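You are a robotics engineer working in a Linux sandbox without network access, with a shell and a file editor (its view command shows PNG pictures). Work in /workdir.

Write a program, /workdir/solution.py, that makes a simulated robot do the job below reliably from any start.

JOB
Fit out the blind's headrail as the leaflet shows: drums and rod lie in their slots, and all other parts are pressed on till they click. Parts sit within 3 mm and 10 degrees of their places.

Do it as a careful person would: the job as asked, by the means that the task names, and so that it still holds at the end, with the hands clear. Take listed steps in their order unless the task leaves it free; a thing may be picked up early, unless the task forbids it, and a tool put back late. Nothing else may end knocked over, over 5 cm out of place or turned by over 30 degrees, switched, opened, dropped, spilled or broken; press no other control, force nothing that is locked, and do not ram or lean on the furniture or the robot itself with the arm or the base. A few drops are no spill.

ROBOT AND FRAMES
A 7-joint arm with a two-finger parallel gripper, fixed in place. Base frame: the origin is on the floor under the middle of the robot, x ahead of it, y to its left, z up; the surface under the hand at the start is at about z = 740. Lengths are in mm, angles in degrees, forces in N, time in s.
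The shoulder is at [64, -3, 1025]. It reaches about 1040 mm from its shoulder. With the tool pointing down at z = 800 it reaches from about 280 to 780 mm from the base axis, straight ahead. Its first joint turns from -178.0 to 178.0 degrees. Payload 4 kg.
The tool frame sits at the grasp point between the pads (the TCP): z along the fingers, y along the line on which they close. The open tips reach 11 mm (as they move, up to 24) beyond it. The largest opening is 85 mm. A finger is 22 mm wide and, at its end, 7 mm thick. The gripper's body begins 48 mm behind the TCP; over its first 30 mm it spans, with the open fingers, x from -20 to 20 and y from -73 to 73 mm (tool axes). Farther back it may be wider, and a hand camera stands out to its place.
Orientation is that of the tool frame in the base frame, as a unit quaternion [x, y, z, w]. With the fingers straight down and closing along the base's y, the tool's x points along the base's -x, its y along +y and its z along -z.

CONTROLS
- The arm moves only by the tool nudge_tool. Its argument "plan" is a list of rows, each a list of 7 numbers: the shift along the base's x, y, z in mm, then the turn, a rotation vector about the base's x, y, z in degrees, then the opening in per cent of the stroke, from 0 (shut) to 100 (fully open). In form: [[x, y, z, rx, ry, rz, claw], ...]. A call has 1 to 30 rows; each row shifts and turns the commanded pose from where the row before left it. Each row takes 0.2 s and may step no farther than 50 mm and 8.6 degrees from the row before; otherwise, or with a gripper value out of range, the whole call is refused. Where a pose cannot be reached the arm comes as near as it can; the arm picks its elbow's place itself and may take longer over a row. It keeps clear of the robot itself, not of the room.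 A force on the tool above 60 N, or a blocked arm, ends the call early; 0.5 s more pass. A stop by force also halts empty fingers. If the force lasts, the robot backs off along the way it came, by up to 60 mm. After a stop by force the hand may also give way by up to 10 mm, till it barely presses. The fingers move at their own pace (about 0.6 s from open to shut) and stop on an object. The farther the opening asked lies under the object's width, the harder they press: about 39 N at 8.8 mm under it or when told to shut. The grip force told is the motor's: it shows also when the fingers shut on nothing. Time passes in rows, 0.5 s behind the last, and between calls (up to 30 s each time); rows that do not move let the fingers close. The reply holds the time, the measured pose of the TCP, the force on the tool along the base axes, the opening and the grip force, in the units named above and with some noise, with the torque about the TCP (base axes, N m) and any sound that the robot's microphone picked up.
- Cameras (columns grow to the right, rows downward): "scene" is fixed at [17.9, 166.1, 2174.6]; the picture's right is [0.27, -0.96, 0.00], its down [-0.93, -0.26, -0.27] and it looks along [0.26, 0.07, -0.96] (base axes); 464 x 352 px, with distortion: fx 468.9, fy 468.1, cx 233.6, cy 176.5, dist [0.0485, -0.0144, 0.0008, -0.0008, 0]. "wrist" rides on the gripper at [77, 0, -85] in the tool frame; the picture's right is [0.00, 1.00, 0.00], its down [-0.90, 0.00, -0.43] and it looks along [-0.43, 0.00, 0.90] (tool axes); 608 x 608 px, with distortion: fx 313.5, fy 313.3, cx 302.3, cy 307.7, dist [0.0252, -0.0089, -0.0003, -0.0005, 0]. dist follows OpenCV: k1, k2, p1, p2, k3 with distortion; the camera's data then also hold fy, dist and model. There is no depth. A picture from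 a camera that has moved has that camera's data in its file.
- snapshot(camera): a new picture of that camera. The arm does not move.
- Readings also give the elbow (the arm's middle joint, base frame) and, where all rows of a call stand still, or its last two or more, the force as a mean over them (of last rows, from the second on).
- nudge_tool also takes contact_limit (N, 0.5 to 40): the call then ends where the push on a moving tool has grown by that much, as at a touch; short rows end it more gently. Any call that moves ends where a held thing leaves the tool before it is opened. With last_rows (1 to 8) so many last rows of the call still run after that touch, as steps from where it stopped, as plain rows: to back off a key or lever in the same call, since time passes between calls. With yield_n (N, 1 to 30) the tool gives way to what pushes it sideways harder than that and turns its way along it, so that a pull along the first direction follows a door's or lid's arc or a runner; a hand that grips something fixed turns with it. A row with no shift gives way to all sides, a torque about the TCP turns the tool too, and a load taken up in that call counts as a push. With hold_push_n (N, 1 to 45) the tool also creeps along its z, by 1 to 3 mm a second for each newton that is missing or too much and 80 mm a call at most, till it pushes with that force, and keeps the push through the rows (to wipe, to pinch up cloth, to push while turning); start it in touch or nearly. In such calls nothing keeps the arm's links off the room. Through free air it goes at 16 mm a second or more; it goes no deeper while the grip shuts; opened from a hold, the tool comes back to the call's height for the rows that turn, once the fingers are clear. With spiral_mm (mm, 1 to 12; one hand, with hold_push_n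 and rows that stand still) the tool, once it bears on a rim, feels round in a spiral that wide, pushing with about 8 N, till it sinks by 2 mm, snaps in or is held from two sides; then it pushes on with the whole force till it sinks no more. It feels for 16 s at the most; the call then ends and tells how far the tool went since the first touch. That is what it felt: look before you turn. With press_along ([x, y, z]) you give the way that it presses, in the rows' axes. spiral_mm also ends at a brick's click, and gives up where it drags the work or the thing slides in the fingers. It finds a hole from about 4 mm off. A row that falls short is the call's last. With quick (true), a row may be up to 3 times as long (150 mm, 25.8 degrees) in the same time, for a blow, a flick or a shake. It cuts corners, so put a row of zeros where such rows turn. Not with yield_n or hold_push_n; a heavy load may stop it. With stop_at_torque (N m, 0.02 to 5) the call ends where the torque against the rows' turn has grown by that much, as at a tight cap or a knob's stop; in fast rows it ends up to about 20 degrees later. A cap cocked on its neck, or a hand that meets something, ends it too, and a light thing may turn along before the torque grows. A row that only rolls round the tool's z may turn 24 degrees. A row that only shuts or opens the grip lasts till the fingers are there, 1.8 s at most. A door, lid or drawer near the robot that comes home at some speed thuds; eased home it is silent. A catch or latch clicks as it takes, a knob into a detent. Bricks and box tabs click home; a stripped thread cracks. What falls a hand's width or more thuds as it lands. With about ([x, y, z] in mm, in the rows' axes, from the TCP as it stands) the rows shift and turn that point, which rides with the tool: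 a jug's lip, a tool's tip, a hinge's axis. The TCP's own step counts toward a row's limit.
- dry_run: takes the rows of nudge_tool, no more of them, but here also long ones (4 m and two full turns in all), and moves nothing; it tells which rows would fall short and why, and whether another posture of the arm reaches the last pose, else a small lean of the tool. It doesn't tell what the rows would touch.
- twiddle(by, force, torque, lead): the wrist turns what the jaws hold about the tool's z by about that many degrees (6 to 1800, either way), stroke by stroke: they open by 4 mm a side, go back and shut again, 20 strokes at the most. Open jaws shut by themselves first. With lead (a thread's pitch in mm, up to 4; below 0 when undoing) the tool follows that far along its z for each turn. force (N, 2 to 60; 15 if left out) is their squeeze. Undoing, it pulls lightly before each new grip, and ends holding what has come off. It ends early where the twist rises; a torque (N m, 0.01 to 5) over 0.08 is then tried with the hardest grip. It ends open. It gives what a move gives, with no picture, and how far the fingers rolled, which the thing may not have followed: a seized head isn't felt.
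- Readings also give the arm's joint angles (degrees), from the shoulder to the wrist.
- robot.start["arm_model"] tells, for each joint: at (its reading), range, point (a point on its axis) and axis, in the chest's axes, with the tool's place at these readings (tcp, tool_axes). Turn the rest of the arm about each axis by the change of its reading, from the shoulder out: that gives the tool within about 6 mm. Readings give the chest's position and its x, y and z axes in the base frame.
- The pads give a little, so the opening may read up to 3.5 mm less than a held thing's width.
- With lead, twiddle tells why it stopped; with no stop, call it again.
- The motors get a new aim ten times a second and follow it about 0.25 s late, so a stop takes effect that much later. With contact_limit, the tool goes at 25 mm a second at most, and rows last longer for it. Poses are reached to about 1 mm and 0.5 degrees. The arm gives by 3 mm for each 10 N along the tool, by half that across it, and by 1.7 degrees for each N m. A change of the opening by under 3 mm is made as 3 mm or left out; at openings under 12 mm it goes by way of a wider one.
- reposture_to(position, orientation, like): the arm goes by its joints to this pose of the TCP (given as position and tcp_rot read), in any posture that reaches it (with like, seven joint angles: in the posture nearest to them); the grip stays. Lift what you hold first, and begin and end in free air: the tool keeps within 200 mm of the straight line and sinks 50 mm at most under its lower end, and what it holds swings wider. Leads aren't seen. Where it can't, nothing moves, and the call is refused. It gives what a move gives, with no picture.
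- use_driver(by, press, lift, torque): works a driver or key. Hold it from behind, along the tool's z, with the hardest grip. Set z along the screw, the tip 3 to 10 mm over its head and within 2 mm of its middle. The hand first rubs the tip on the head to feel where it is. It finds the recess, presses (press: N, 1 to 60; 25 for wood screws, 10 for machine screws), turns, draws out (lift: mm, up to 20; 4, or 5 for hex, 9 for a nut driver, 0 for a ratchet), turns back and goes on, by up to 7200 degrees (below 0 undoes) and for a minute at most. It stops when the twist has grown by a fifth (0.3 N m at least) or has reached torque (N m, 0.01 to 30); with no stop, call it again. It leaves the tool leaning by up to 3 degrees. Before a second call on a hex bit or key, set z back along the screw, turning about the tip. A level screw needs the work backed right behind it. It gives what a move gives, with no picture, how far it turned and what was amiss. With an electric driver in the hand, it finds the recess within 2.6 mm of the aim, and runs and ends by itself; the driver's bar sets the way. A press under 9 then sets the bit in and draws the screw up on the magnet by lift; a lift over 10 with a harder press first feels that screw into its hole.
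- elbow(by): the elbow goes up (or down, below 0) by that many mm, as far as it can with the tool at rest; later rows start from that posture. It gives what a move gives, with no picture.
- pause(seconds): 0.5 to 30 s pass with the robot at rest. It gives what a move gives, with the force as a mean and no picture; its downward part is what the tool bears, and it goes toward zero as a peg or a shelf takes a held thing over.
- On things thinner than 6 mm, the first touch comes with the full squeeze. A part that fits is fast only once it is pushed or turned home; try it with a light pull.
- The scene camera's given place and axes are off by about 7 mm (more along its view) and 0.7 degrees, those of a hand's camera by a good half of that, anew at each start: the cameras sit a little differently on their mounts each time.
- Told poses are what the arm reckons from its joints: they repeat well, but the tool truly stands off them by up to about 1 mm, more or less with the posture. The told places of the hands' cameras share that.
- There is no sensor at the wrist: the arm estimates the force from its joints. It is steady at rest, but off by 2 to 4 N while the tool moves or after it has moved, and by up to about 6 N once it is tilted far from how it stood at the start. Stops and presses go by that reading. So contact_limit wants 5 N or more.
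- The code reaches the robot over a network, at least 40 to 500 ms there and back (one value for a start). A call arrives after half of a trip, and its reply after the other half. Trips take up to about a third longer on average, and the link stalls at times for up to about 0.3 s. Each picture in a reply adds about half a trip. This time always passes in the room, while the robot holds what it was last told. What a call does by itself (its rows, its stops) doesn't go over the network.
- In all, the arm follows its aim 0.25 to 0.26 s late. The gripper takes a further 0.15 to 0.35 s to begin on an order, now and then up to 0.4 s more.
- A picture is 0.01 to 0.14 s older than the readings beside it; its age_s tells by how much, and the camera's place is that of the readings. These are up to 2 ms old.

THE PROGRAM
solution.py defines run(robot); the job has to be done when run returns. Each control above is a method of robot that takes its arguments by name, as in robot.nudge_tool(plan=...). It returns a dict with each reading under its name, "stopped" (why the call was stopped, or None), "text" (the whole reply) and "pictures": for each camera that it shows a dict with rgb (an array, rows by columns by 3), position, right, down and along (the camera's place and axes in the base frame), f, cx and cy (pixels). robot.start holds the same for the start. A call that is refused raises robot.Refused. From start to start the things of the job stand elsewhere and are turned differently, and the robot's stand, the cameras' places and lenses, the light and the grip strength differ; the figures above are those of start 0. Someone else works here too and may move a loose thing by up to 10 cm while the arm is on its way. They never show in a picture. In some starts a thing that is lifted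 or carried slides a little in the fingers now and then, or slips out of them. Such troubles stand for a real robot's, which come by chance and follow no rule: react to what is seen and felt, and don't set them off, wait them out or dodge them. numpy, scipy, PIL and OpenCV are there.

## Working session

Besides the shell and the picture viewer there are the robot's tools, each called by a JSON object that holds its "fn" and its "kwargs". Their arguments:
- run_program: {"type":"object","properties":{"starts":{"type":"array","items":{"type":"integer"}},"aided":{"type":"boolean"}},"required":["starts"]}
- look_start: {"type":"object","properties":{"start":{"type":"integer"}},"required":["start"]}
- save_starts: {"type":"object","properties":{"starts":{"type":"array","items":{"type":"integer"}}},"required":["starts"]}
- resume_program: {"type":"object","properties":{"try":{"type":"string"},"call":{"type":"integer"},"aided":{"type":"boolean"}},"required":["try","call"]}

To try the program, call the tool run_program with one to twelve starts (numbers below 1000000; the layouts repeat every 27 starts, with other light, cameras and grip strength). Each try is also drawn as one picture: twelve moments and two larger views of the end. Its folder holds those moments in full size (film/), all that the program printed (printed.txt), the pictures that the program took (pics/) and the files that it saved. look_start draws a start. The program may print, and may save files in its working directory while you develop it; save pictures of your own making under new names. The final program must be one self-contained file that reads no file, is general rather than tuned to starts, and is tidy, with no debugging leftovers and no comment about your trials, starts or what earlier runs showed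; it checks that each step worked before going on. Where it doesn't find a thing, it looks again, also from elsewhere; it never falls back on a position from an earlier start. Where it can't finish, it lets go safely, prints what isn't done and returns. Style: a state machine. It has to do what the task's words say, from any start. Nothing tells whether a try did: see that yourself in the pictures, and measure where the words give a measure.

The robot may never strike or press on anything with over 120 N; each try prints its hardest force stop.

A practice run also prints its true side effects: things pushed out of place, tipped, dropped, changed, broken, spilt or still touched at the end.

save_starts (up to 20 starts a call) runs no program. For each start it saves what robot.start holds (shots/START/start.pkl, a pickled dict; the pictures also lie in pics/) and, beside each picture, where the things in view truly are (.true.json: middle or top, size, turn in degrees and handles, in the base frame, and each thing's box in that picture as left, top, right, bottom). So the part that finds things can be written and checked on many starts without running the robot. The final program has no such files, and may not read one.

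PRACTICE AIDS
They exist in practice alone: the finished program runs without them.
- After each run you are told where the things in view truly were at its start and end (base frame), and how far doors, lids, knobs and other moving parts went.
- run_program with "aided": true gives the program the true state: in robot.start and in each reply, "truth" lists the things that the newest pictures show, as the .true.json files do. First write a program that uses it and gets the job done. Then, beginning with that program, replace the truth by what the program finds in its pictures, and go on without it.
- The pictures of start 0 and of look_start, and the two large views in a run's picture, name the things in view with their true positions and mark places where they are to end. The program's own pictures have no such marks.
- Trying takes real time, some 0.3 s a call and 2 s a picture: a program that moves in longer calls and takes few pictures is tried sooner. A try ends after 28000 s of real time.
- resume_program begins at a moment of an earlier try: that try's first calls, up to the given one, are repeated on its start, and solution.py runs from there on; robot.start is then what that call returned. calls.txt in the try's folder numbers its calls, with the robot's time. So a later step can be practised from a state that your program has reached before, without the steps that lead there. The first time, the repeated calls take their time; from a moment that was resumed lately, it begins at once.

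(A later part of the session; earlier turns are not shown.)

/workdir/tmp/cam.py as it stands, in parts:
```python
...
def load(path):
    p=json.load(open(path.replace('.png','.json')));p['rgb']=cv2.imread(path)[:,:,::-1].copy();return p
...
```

```bash
cd /workdir; cat solution.py; ls shots/0 shots/0/pics; python3 -c "
import pickle
s=pickle.load(open('shots/0/start.pkl','rb'))
for k,v in s.items():
    if k=='pictures':
        for c,p in v.items(): print(c,{a:(b if a!='rgb' else b.shape) for a,b in p.items()})
    else: print(k,v)
"; cat shots/0/pics/*scene.true.json | head -c 1500
```

```text
import numpy as np, cv2, pickle
from scipy.spatial.transform import Rotation as Rot
def unit(v):
    v=np.asarray(v,float);return v/np.linalg.norm(v)
def frame(z,x):
    z=unit(z);x=unit(np.asarray(x,float)-z*np.dot(x,z));return np.c_[x,np.cross(z,x),z]
def Rz(a): return Rot.from_euler('z',a,degrees=True).as_matrix()
def rv(w): return cv2.Rodrigues(np.asarray(w,float))[0]
class Kin:
    def __init__(s,start):
        m=start['arm_model'];c=np.array(start['chest position']);s.at=np.array(m['at']);s.rng=np.array(m['range'])
        s.pt=np.array(m['point'])+c;s.ax=np.array(m['axis']);s.ax/=np.linalg.norm(s.ax,axis=1)[:,None]
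        s.p0=np.array(m['tcp'])+c;s.R0=Rot.from_quat(start['tcp_rot']).as_matrix()
    def fk(s,q):
        R=np.eye(3);t=np.zeros(3);P=[];A=[]
        for a,p,d in zip(s.ax,s.pt,np.radians(q-s.at)):
            P.append(R@p+t);A.append(R@a);E=rv(a*d);t=t+R@(p-E@p);R=R@E
        return R@s.p0+t,R@s.R0,np.array(P),np.array(A)
    def solve(s,p,R,q):
        q=np.array(q,float);free=[0,1,3,4,5,6]
        for _ in range(60):
            pp,RR,P,A=s.fk(q);e=np.r_[(p-pp)/300,Rot.from_matrix(R@RR.T).as_rotvec()]
            if np.linalg.norm(e)<1e-3:
                return (q+180)%360-180
            J=np.vstack([np.cross(A,pp-P).T/300,A.T])[:,free]
            d=J.T@np.linalg.solve(J@J.T+1e-3*np.eye(6),e);d*=min(1,.5/np.abs(d).max());q[free]+=np.degrees(d)
        return None
    def ik(s,p,R):
        best=None
        az=-np.degrees(np.arctan2(p[1],p[0]-s.pt[0][0]))*np.sign(-s.ax[0][2])
        for q3 in (0,25,-25,50,-50):
            for q6 in (70,-40):
                q=s.solve(p,R,[az,35,q3,85,0,q6,0])
                if q is None: continue
                m=np.minimum(q-s.rng[:,0],s.rng[:,1]-q).min()
                if m>4:
                    sc=min(m,25)-abs(q3)*.2
                    if best is None or sc>best[0]: best=(sc,q)
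            if best and best[0]>15: break
        return None if best is None else best[1]
class Arm:
    def __init__(s,robot):
        s.r=robot;s.k=Kin(robot.start);s.take(robot.start);s.claw=100.
    def take(s,r):
        s.last=r;s.p=np.array(r['position'],float);s.R=Rot.from_quat(r['tcp_rot']).as_matrix();s.q=np.array(r['joint angles'])
    def rows(s,p,R,claw,step=45,ang=8):
        d=np.asarray(p,float)-s.p;w=Rot.from_matrix(R@s.R.T).as_rotvec(degrees=True)
        n=int(max(1,np.ceil(np.linalg.norm(d)/step),np.ceil(np.linalg.norm(w)/ang)))
        return [[*(d/n),*(w/n),claw] for _ in range(n)]
    def go(s,p=None,R=None,claw=None,step=45,still=0,**kw):
        p=s.p if p is None else np.asarray(p,float);R=s.R if R is None else R
        s.claw=s.claw if claw is None else claw
        rows=s.rows(p,R,s.claw,step)+[[0,0,0,0,0,0,s.claw]]*still
        rows=[[float(x) for x in r] for r in rows]
        for i in range(0,len(rows),30):
            r=s.r.nudge_tool(plan=rows[i:i+30],**kw)
            if r['stopped']: break
        s.take(r)
        if r['stopped']: print('STOP',r['stopped'])
        e=np.array(s.last['position'])-p
        if np.linalg.norm(e)>2: print('off',e,r['text'])
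        return s.last
    def jump(s,p,R):
        q=s.k.ik(p,R)
        if q is None:
            print('no ik',p);return None
        try: r=s.r.reposture_to(position=[float(x) for x in p],orientation=[float(x) for x in Rot.from_matrix(R).as_quat()],like=[float(x) for x in q])
        except s.r.Refused as e:
            print('refused',e);return None
        s.take(r);print('jump',r['t'],np.round(s.p-p,1),np.round(q),r['joint angles'],r['stopped'])
        return r
    def snap(s,c='wrist'):
        return s.r.snapshot(camera=c)['pictures'][c]
CAM=np.array([77,0,-85.])
def short(r): return ' | '.join(l for l in r['text'].split('\n') if not l.startswith(('chest','joint','elbow')))
def run(robot):
    a=Arm(robot)
    R=frame([0,0,-1],[1,0,0])
    a.jump(np.array([330,-350,900.]),R)
    for c in (80,60,40,20,10,5,0,100):
        r=a.go(claw=c,still=3);print(c,r['opening'],r['t']);a.snap()
    for k in range(3):
        r=robot.snapshot(camera='wrist');p=r['pictures']['wrist'];print(p['position'],p['along'],p['right'],p['age_s'],r.keys())
    for k in range(3): print(short(robot.pause(seconds=.5)))
    a.jump(np.array([400,0,1350.]),frame([1,0,0],[0,1,0]));a.snap('scene')
    a.jump(np.array([400,0,1350.]),frame([1,0,0],[0,0,1]));a.snap('scene')
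    R=Rz(-78+90)@frame([0,0,-1],[1,0,0])
    a.jump(np.array([340,216,880.]),R)
    a.go([340,216,810],claw=55)
    print(short(a.go([340,216,773.4],contact_limit=10)))
    print(short(a.go(claw=0,still=2)));a.snap()
    print(short(a.go([340,216,850])));a.snap()
    R=Rz(.07)@frame([0,0,-1],[1,0,0])
    a.go([494.8,75.5,850],R);print(short(a.go([494.8,75.5,836],R,still=2)));a.snap()
    print(short(a.go([494.8,75.5,800],R,contact_limit=8)));a.snap()
    for k in range(16):
        r=robot.nudge_tool(plan=[[0,0,-1.2,0,0,0,0]]+[[0]*7]*2);print(short(r),[k for k in r if 'sound' in k])
        if abs(r['force'][2])>35: break
    a.take(r);a.snap()
    print(short(a.go(a.p+[0,0,4],still=2)))
    print(short(a.go(claw=52,still=3)))
    a.go(a.p+[0,0,60]);a.snap()
    R=Rz(-160+180)@frame([0,0,-1],[1,0,0])
    a.go([293,-196,850],R);a.go([293,-196,800],claw=46)
    print(short(a.go([293,-196,740+7+24],contact_limit=10)))
    print(short(a.go(claw=0,still=2)));a.snap()
    a.go([293,-196,850])
    R=Rz(90.07)@frame([0,0,-1],[1,0,0])
    a.go([494.8,75.5,850],R);print(short(a.go([494.8,75.5,830],R,still=2)));a.snap()
    print(short(a.go([494.8,75.5,790],R,contact_limit=6,step=4)));a.snap()
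    print(short(a.go(claw=39,still=3)))
    a.go(a.p+[0,0,60]);a.snap()
shots/0:
pics
start.pkl

shots/0/pics:
000_scene.json
000_scene.png
000_scene.true.json
000_wrist.json
000_wrist.png
000_wrist.true.json
stopped None
text t: 0.0
position: [294.4, 325.2, 1034.2]
tcp_rot: [0.0, 1.0, 0.0, 0.0]
force: [0.0, 0.0, 0.0]
ft_torque: [0.0, 0.0, 0.0]
opening: 85.3
gripper_force: 0.1
joint angles: [53.4, 13.7, -0.7, 92.9, 0.2, 73.4, 125.8]
elbow: [124.3, 77.0, 1433.9]
chest position: [0.0, 0.1, 1024.7]
chest axes: [[1.0, 0.0, 0.0], [0.0, 1.0, 0.0], [0.0, 0.0, 1.0]]
t 0.0
position [294.4, 325.2, 1034.2]
tcp_rot [0.0, 1.0, 0.0, 0.0]
force [0.0, 0.0, 0.0]
ft_torque [0.0, 0.0, 0.0]
opening 85.3
gripper_force 0.1
joint angles [53.4, 13.7, -0.7, 92.9, 0.2, 73.4, 125.8]
elbow [124.3, 77.0, 1433.9]
chest position [0.0, 0.1, 1024.7]
chest axes [[1.0, 0.0, 0.0], [0.0, 1.0, 0.0], [0.0, 0.0, 1.0]]
scene {'position': array([  17.9,  166.1, 2174.6]), 'right': array([ 0.2696, -0.963 ,  0.    ]), 'down': array([-0.9266, -0.2595, -0.2721]), 'along': array([ 0.262 ,  0.0734, -0.9623]), 'f': 468.9, 'cx': 233.6, 'cy': 176.5, 'fy': 468.1, 'dist': array([ 0.0485, -0.0144,  0.0008, -0.0008,  0.    ]), 'model': 'radial', 'age_s': 0.1, 'rgb': (352, 464, 3)}
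wrist {'position': array([ 217.9,  325.1, 1119. ]), 'right': array([-9.e-04,  1.e+00, -6.e-04]), 'down': array([0.904 , 0.001 , 0.4275]), 'along': array([ 4.275e-01, -1.000e-04, -9.040e-01]), 'f': 313.5, 'cx': 302.3, 'cy': 307.7, 'fy': 313.3, 'dist': array([ 0.0252, -0.0089, -0.0003, -0.0005,  0.    ]), 'model': 'radial', 'age_s': 0.095, 'rgb': (608, 608, 3)}
arm_model {'at': [53.43, 13.71, -0.74, 92.9, 0.16, 73.38, 125.84], 'range': [[-175.0, 175.0], [-126.0, 126.0], [-175.0, 175.0], [2.0, 145.0], [-175.0, 175.0], [-117.0, 117.0], [-175.0, 175.0]], 'point': [[60.0, 0.0, -128.4], [64.3, -3.2, 0.0], [99.1, 33.0, 204.4], [123.7, 76.8, 408.8], [235.3, 242.5, 349.2], [294.6, 325.0, 319.0], [294.4, 325.1, 151.5]], 'axis': [[0.0, 0.0, 1.0], [-0.8031, 0.5959, 0.0], [-0.1412, -0.1903, -0.9715], [-0.8105, 0.5857, 0.0031], [-0.5606, -0.7772, 0.2858], [-0.811, 0.5851, 0.0004], [0.0003, -0.0004, 1.0]], 'slides': [False, False, False, False, False, False, False], 'tcp': [294.4, 325.2, 9.5], 'tool_axes': [[-1.0, -0.0005, 0.0003], [-0.0005, 1.0, 0.0004], [-0.0003, 0.0004, -1.0]]}
{"time_s": 0.0, "things": [{"name": "ladder drum", "centre": [387.0, 103.0, 753.0], "size": [38.0, 27.0, 27.0], "yaw": -54.0, "tilt": 0, "foot_top_z": [740.0, 767.0], "box": [277, 194, 291, 206]}, {"name": "ladder drum", "centre": [517.0, 130.0, 753.0], "size": [38.0, 27.0, 27.0], "yaw": -147.0, "tilt": 0, "foot_top_z": [740.0, 767.0], "box": [280, 154, 290, 167]}, {"name": "ladder drum", "centre": [738.0, 304.0, 753.0], "size": [38.0, 27.0, 27.0], "yaw": 81.0, "tilt": 0, "foot_top_z": [740.0, 767.0], "box": [243, 82, 255, 93]}, {"name": "tilt rod", "centre": [553.0, 369.0, 759.0], "size": [434.0, 6.0, 6.0], "yaw": -45.0, "tilt": 0, "foot_top_z": [756.0, 762.0], "box": [157, 100, 273, 164]}, {"name": "drum cradle",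 "centre": [280.0, 409.0, 755.0], "size": [34.0, 49.0, 30.0], "yaw": -34.0, "tilt": 0, "foot_top_z": [740.0, 770.0], "box": [171, 199, 187, 218]}, {"name": "drum cradle", "centre": [147.0, 392.0, 755.0], "size": [34.0, 49.0, 30.0], "yaw": -155.0, "tilt": 0, "foot_top_z": [740.0, 770.0], "box": [164, 243, 183, 258]}, {"name": "drum cradle", "centre": [444.0, 547.0, 755.0], "size": [34.0, 49.0, 30.0], "yaw": -136.0, "tilt": 0, "foot_top_z": [740.0, 770.0], "box": [145, 140, 164, 158]}, {"name": "tilt gear", "centre": [159.0, 664.0, 755.0], "size": [30.0, 49.0, 46.0], "yaw": 150.0, "tilt": 90, "foot_top_z": [740.0, 770.0], "box": [78, 212, 101, 236]}, {"name": "cord lock", "centre": [777.0, 169.0, 756.0], "size": [32.0, 49.0, 46.0], "yaw": 140.0, "tilt": 90, "foot_top_
```

View /workdir/tmp/scenes.png

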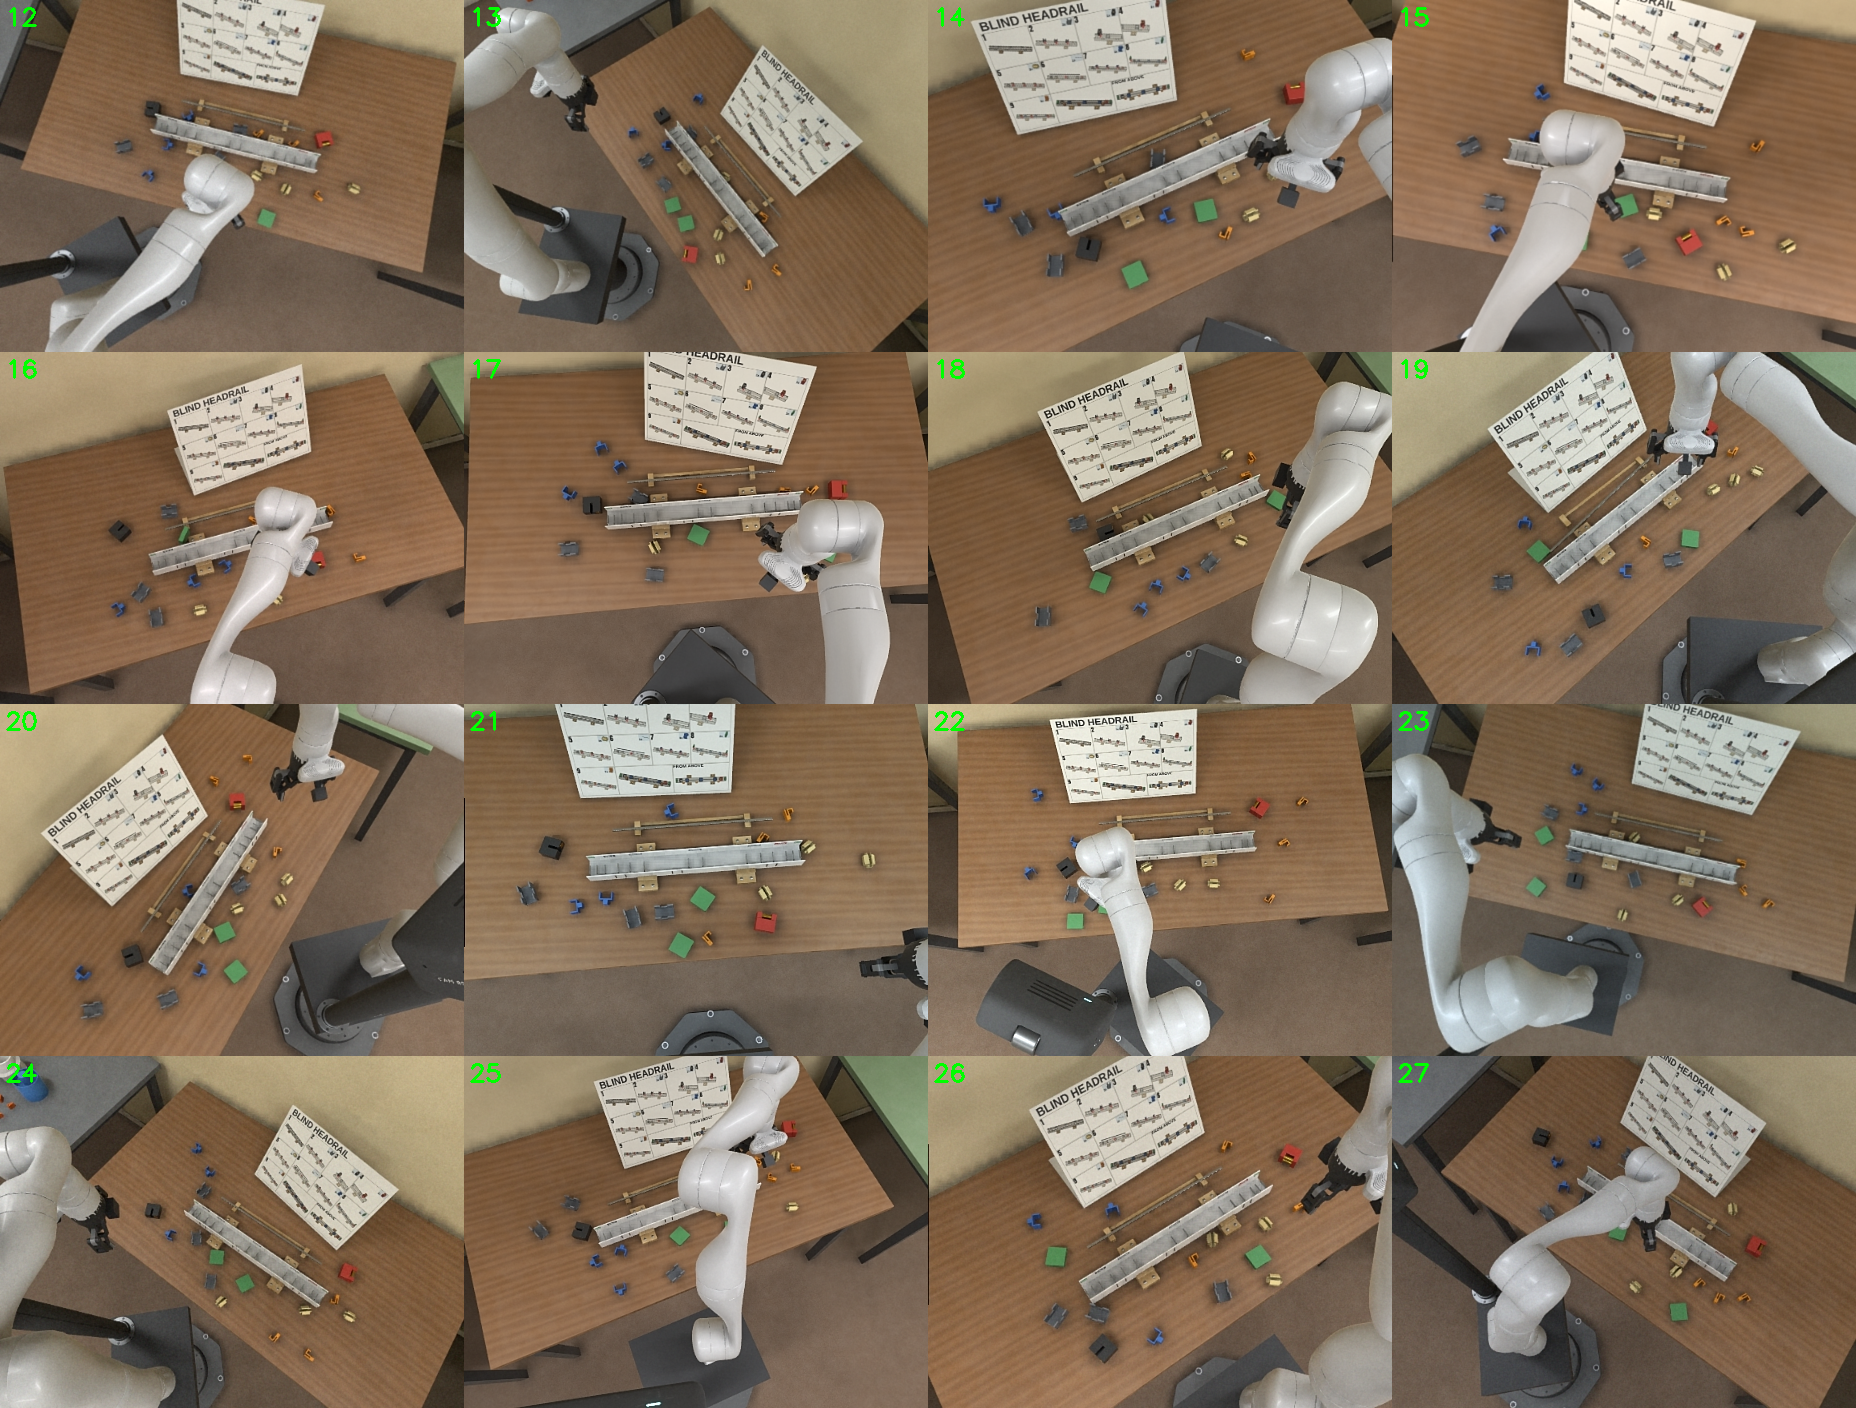

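```bash
cd /workdir; ls runs/006_start4 runs/006_start4/pics | head -60; python3 -c "
import cv2,numpy as np,glob
f=sorted(glob.glob('runs/006_start4/pics/*wrist.png'));print(f)
g=['shots/%d/pics/000_wrist.png'%i for i in (0,4,12,25)]+f[-7:-1:3]
ims=[cv2.imread(x) for x in g]
cv2.imwrite('tmp/a.png',np.vstack([np.hstack(ims[:3]),np.hstack(ims[3:6])]))"; cat runs/006_start4/printed.txt | cut -c1-400 | tail -40
```

```text
runs/006_start4:
calls.txt
film
film.png
pics
printed.txt
solution.py

runs/006_start4/pics:
000_scene.json
000_scene.png
000_wrist.json
000_wrist.png
004_wrist.json
004_wrist.png
006_wrist.json
006_wrist.png
009_wrist.json
009_wrist.png
011_wrist.json
011_wrist.png
014_wrist.json
014_wrist.png
016_wrist.json
016_wrist.png
018_wrist.json
018_wrist.png
021_wrist.json
021_wrist.png
022_wrist.json
022_wrist.png
023_wrist.json
023_wrist.png
024_wrist.json
024_wrist.png
029_scene.json
029_scene.png
030_scene.json
030_scene.png
037_wrist.json
037_wrist.png
039_wrist.json
039_wrist.png
043_wrist.json
043_wrist.png
045_wrist.json
045_wrist.png
066_wrist.json
066_wrist.png
071_wrist.json
071_wrist.png
077_wrist.json
077_wrist.png
082_wrist.json
082_wrist.png
085_wrist.json
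085_wrist.png
088_wrist.json
088_wrist.png
['runs/006_start4/pics/000_wrist.png', 'runs/006_start4/pics/004_wrist.png', 'runs/006_start4/pics/006_wrist.png', 'runs/006_start4/pics/009_wrist.png', 'runs/006_start4/pics/011_wrist.png', 'runs/006_start4/pics/014_wrist.png', 'runs/006_start4/pics/016_wrist.png', 'runs/006_start4/pics/018_wrist.png', 'runs/006_start4/pics/021_wrist.png', 'runs/006_start4/pics/022_wrist.png', 'runs/006_start4/pics/023_wrist.png', 'runs/006_start4/pics/024_wrist.png', 'runs/006_start4/pics/037_wrist.png', 'runs/006_start4/pics/039_wrist.png', 'runs/006_start4/pics/043_wrist.png', 'runs/006_start4/pics/045_wrist.png', 'runs/006_start4/pics/066_wrist.png', 'runs/006_start4/pics/071_wrist.png', 'runs/006_start4/pics/077_wrist.png', 'runs/006_start4/pics/082_wrist.png', 'runs/006_start4/pics/085_wrist.png', 'runs/006_start4/pics/088_wrist.png']
opening: 34.0
gripper_force: 41.7
joint angles: [11.8, 37.8, 3.1, 106.7, -3.1, 35.6, -6.9]
elbow: [314.1, 47.1, 1356.8]
joints allow a turn about the tool's z of: [220.0, -240.0]
chest position: [-0.4, -0.2, 1024.9]
chest axes: [[1.0, 0.0, 0.0003], [0.0, 1.0, 0.0001], [-0.0003, -0.0001, 1.0]]
t: 78.1 | position: [494.4, 75.4, 791.8] | tcp_rot: [1.0, -0.001, 0.0, 0.0] | force: [-2.3, -1.2, 15.8] | mean force: [-2.26, -1.19, 15.78] | ft_torque: [0.05, 0.21, -0.11] | opening: 34.0 | gripper_force: 41.7
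t: 80.5 | position: [494.4, 75.4, 791.8] | tcp_rot: [1.0, -0.002, 0.0, 0.0] | force: [1.8, -0.5, 0.6] | mean force: [1.75, -0.47, 0.76] | ft_torque: [0.11, 0.16, -0.02] | opening: 44.0 | gripper_force: 0.0
off [-0.1 -0.4 -6.3] t: 81.9
position: [494.3, 75.0, 845.5]
tcp_rot: [1.0, -0.002, 0.001, 0.0]
force: [1.7, -1.2, 0.7]
ft_torque: [0.3, 0.12, -0.08]
opening: 44.0
gripper_force: 0.0
joint angles: [12.0, 31.9, 3.5, 104.3, -2.6, 43.8, -7.4]
elbow: [279.1, 41.0, 1382.1]
joints allow a turn about the tool's z of: [220.0, -240.0]
chest position: [-0.1, -0.2, 1024.9]
chest axes: [[1.0, 0.0, 0.0], [0.0, 1.0, 0.0], [0.0, 0.0, 1.0]]
t: 88.9 | position: [292.7, -196.6, 771.2] | tcp_rot: [0.984, 0.177, -0.003, -0.004] | force: [1.7, -1.2, 1.8] | ft_torque: [0.16, 0.1, 0.09] | opening: 39.2 | gripper_force: 0.1
t: 90.9 | position: [292.6, -196.6, 771.3] | tcp_rot: [0.984, 0.177, -0.002, -0.003] | force: [1.8, -1.7, 2.2] | mean force: [1.73, -1.4, 2.08] | ft_torque: [0.32, 0.13, -0.03] | opening: 27.2 | gripper_force: 41.5
t: 96.9 | position: [495.2, 74.9, 830.5] | tcp_rot: [0.707, 0.707, 0.0, -0.004] | force: [2.4, 0.0, 1.5] | mean force: [2.23, -0.05, 1.31] | ft_torque: [0.07, 0.26, -0.04] | opening: 27.2 | gripper_force: 41.7
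STOP stopped in row 7: the force on the tool changed by as much as was asked; the commanded pose now lies on the row's line, as far along as the tool got
off [ 0.   0.  21.7] t: 99.8
position: [494.8, 75.5, 811.7]
tcp_rot: [0.707, 0.707, -0.003, -0.001]
force: [3.0, -1.5, 2.0]
ft_torque: [0.2, 0.42, -0.01]
opening: 27.2
gripper_force: 41.8
joint angles: [-3.1, 37.7, -19.1, 104.9, 18.0, 40.7, 63.9]
elbow: [315.0, -19.1, 1358.9]
joints allow a turn about the tool's z of: [310.0, -150.0]
chest position: [-0.1, -0.2, 1024.9]
chest axes: [[1.0, 0.0, 0.0], [0.0, 1.0, 0.0], [0.0, 0.0, 1.0]]
stopped in row 7: the force on the tool changed by as much as was asked; the commanded pose now lies on the row's line, as far along as the tool got
t: 99.8 | position: [494.8, 75.5, 811.7] | tcp_rot: [0.707, 0.707, -0.003, -0.001] | force: [3.0, -1.5, 2.0] | ft_torque: [0.2, 0.42, -0.01] | opening: 27.2 | gripper_force: 41.8 | stopped in row 7: the force on the tool changed by as much as was asked; the commanded pose now lies on the row's line, as far along as the tool got
t: 102.4 | position: [494.6, 75.1, 811.7] | tcp_rot: [0.707, 0.707, -0.003, -0.001] | force: [1.4, 1.1, 0.4] | mean force: [2.32, 0.18, 1.5] | ft_torque: [0.2, -0.07, 0.03] | opening: 30.8 | gripper_force: 0.1
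```

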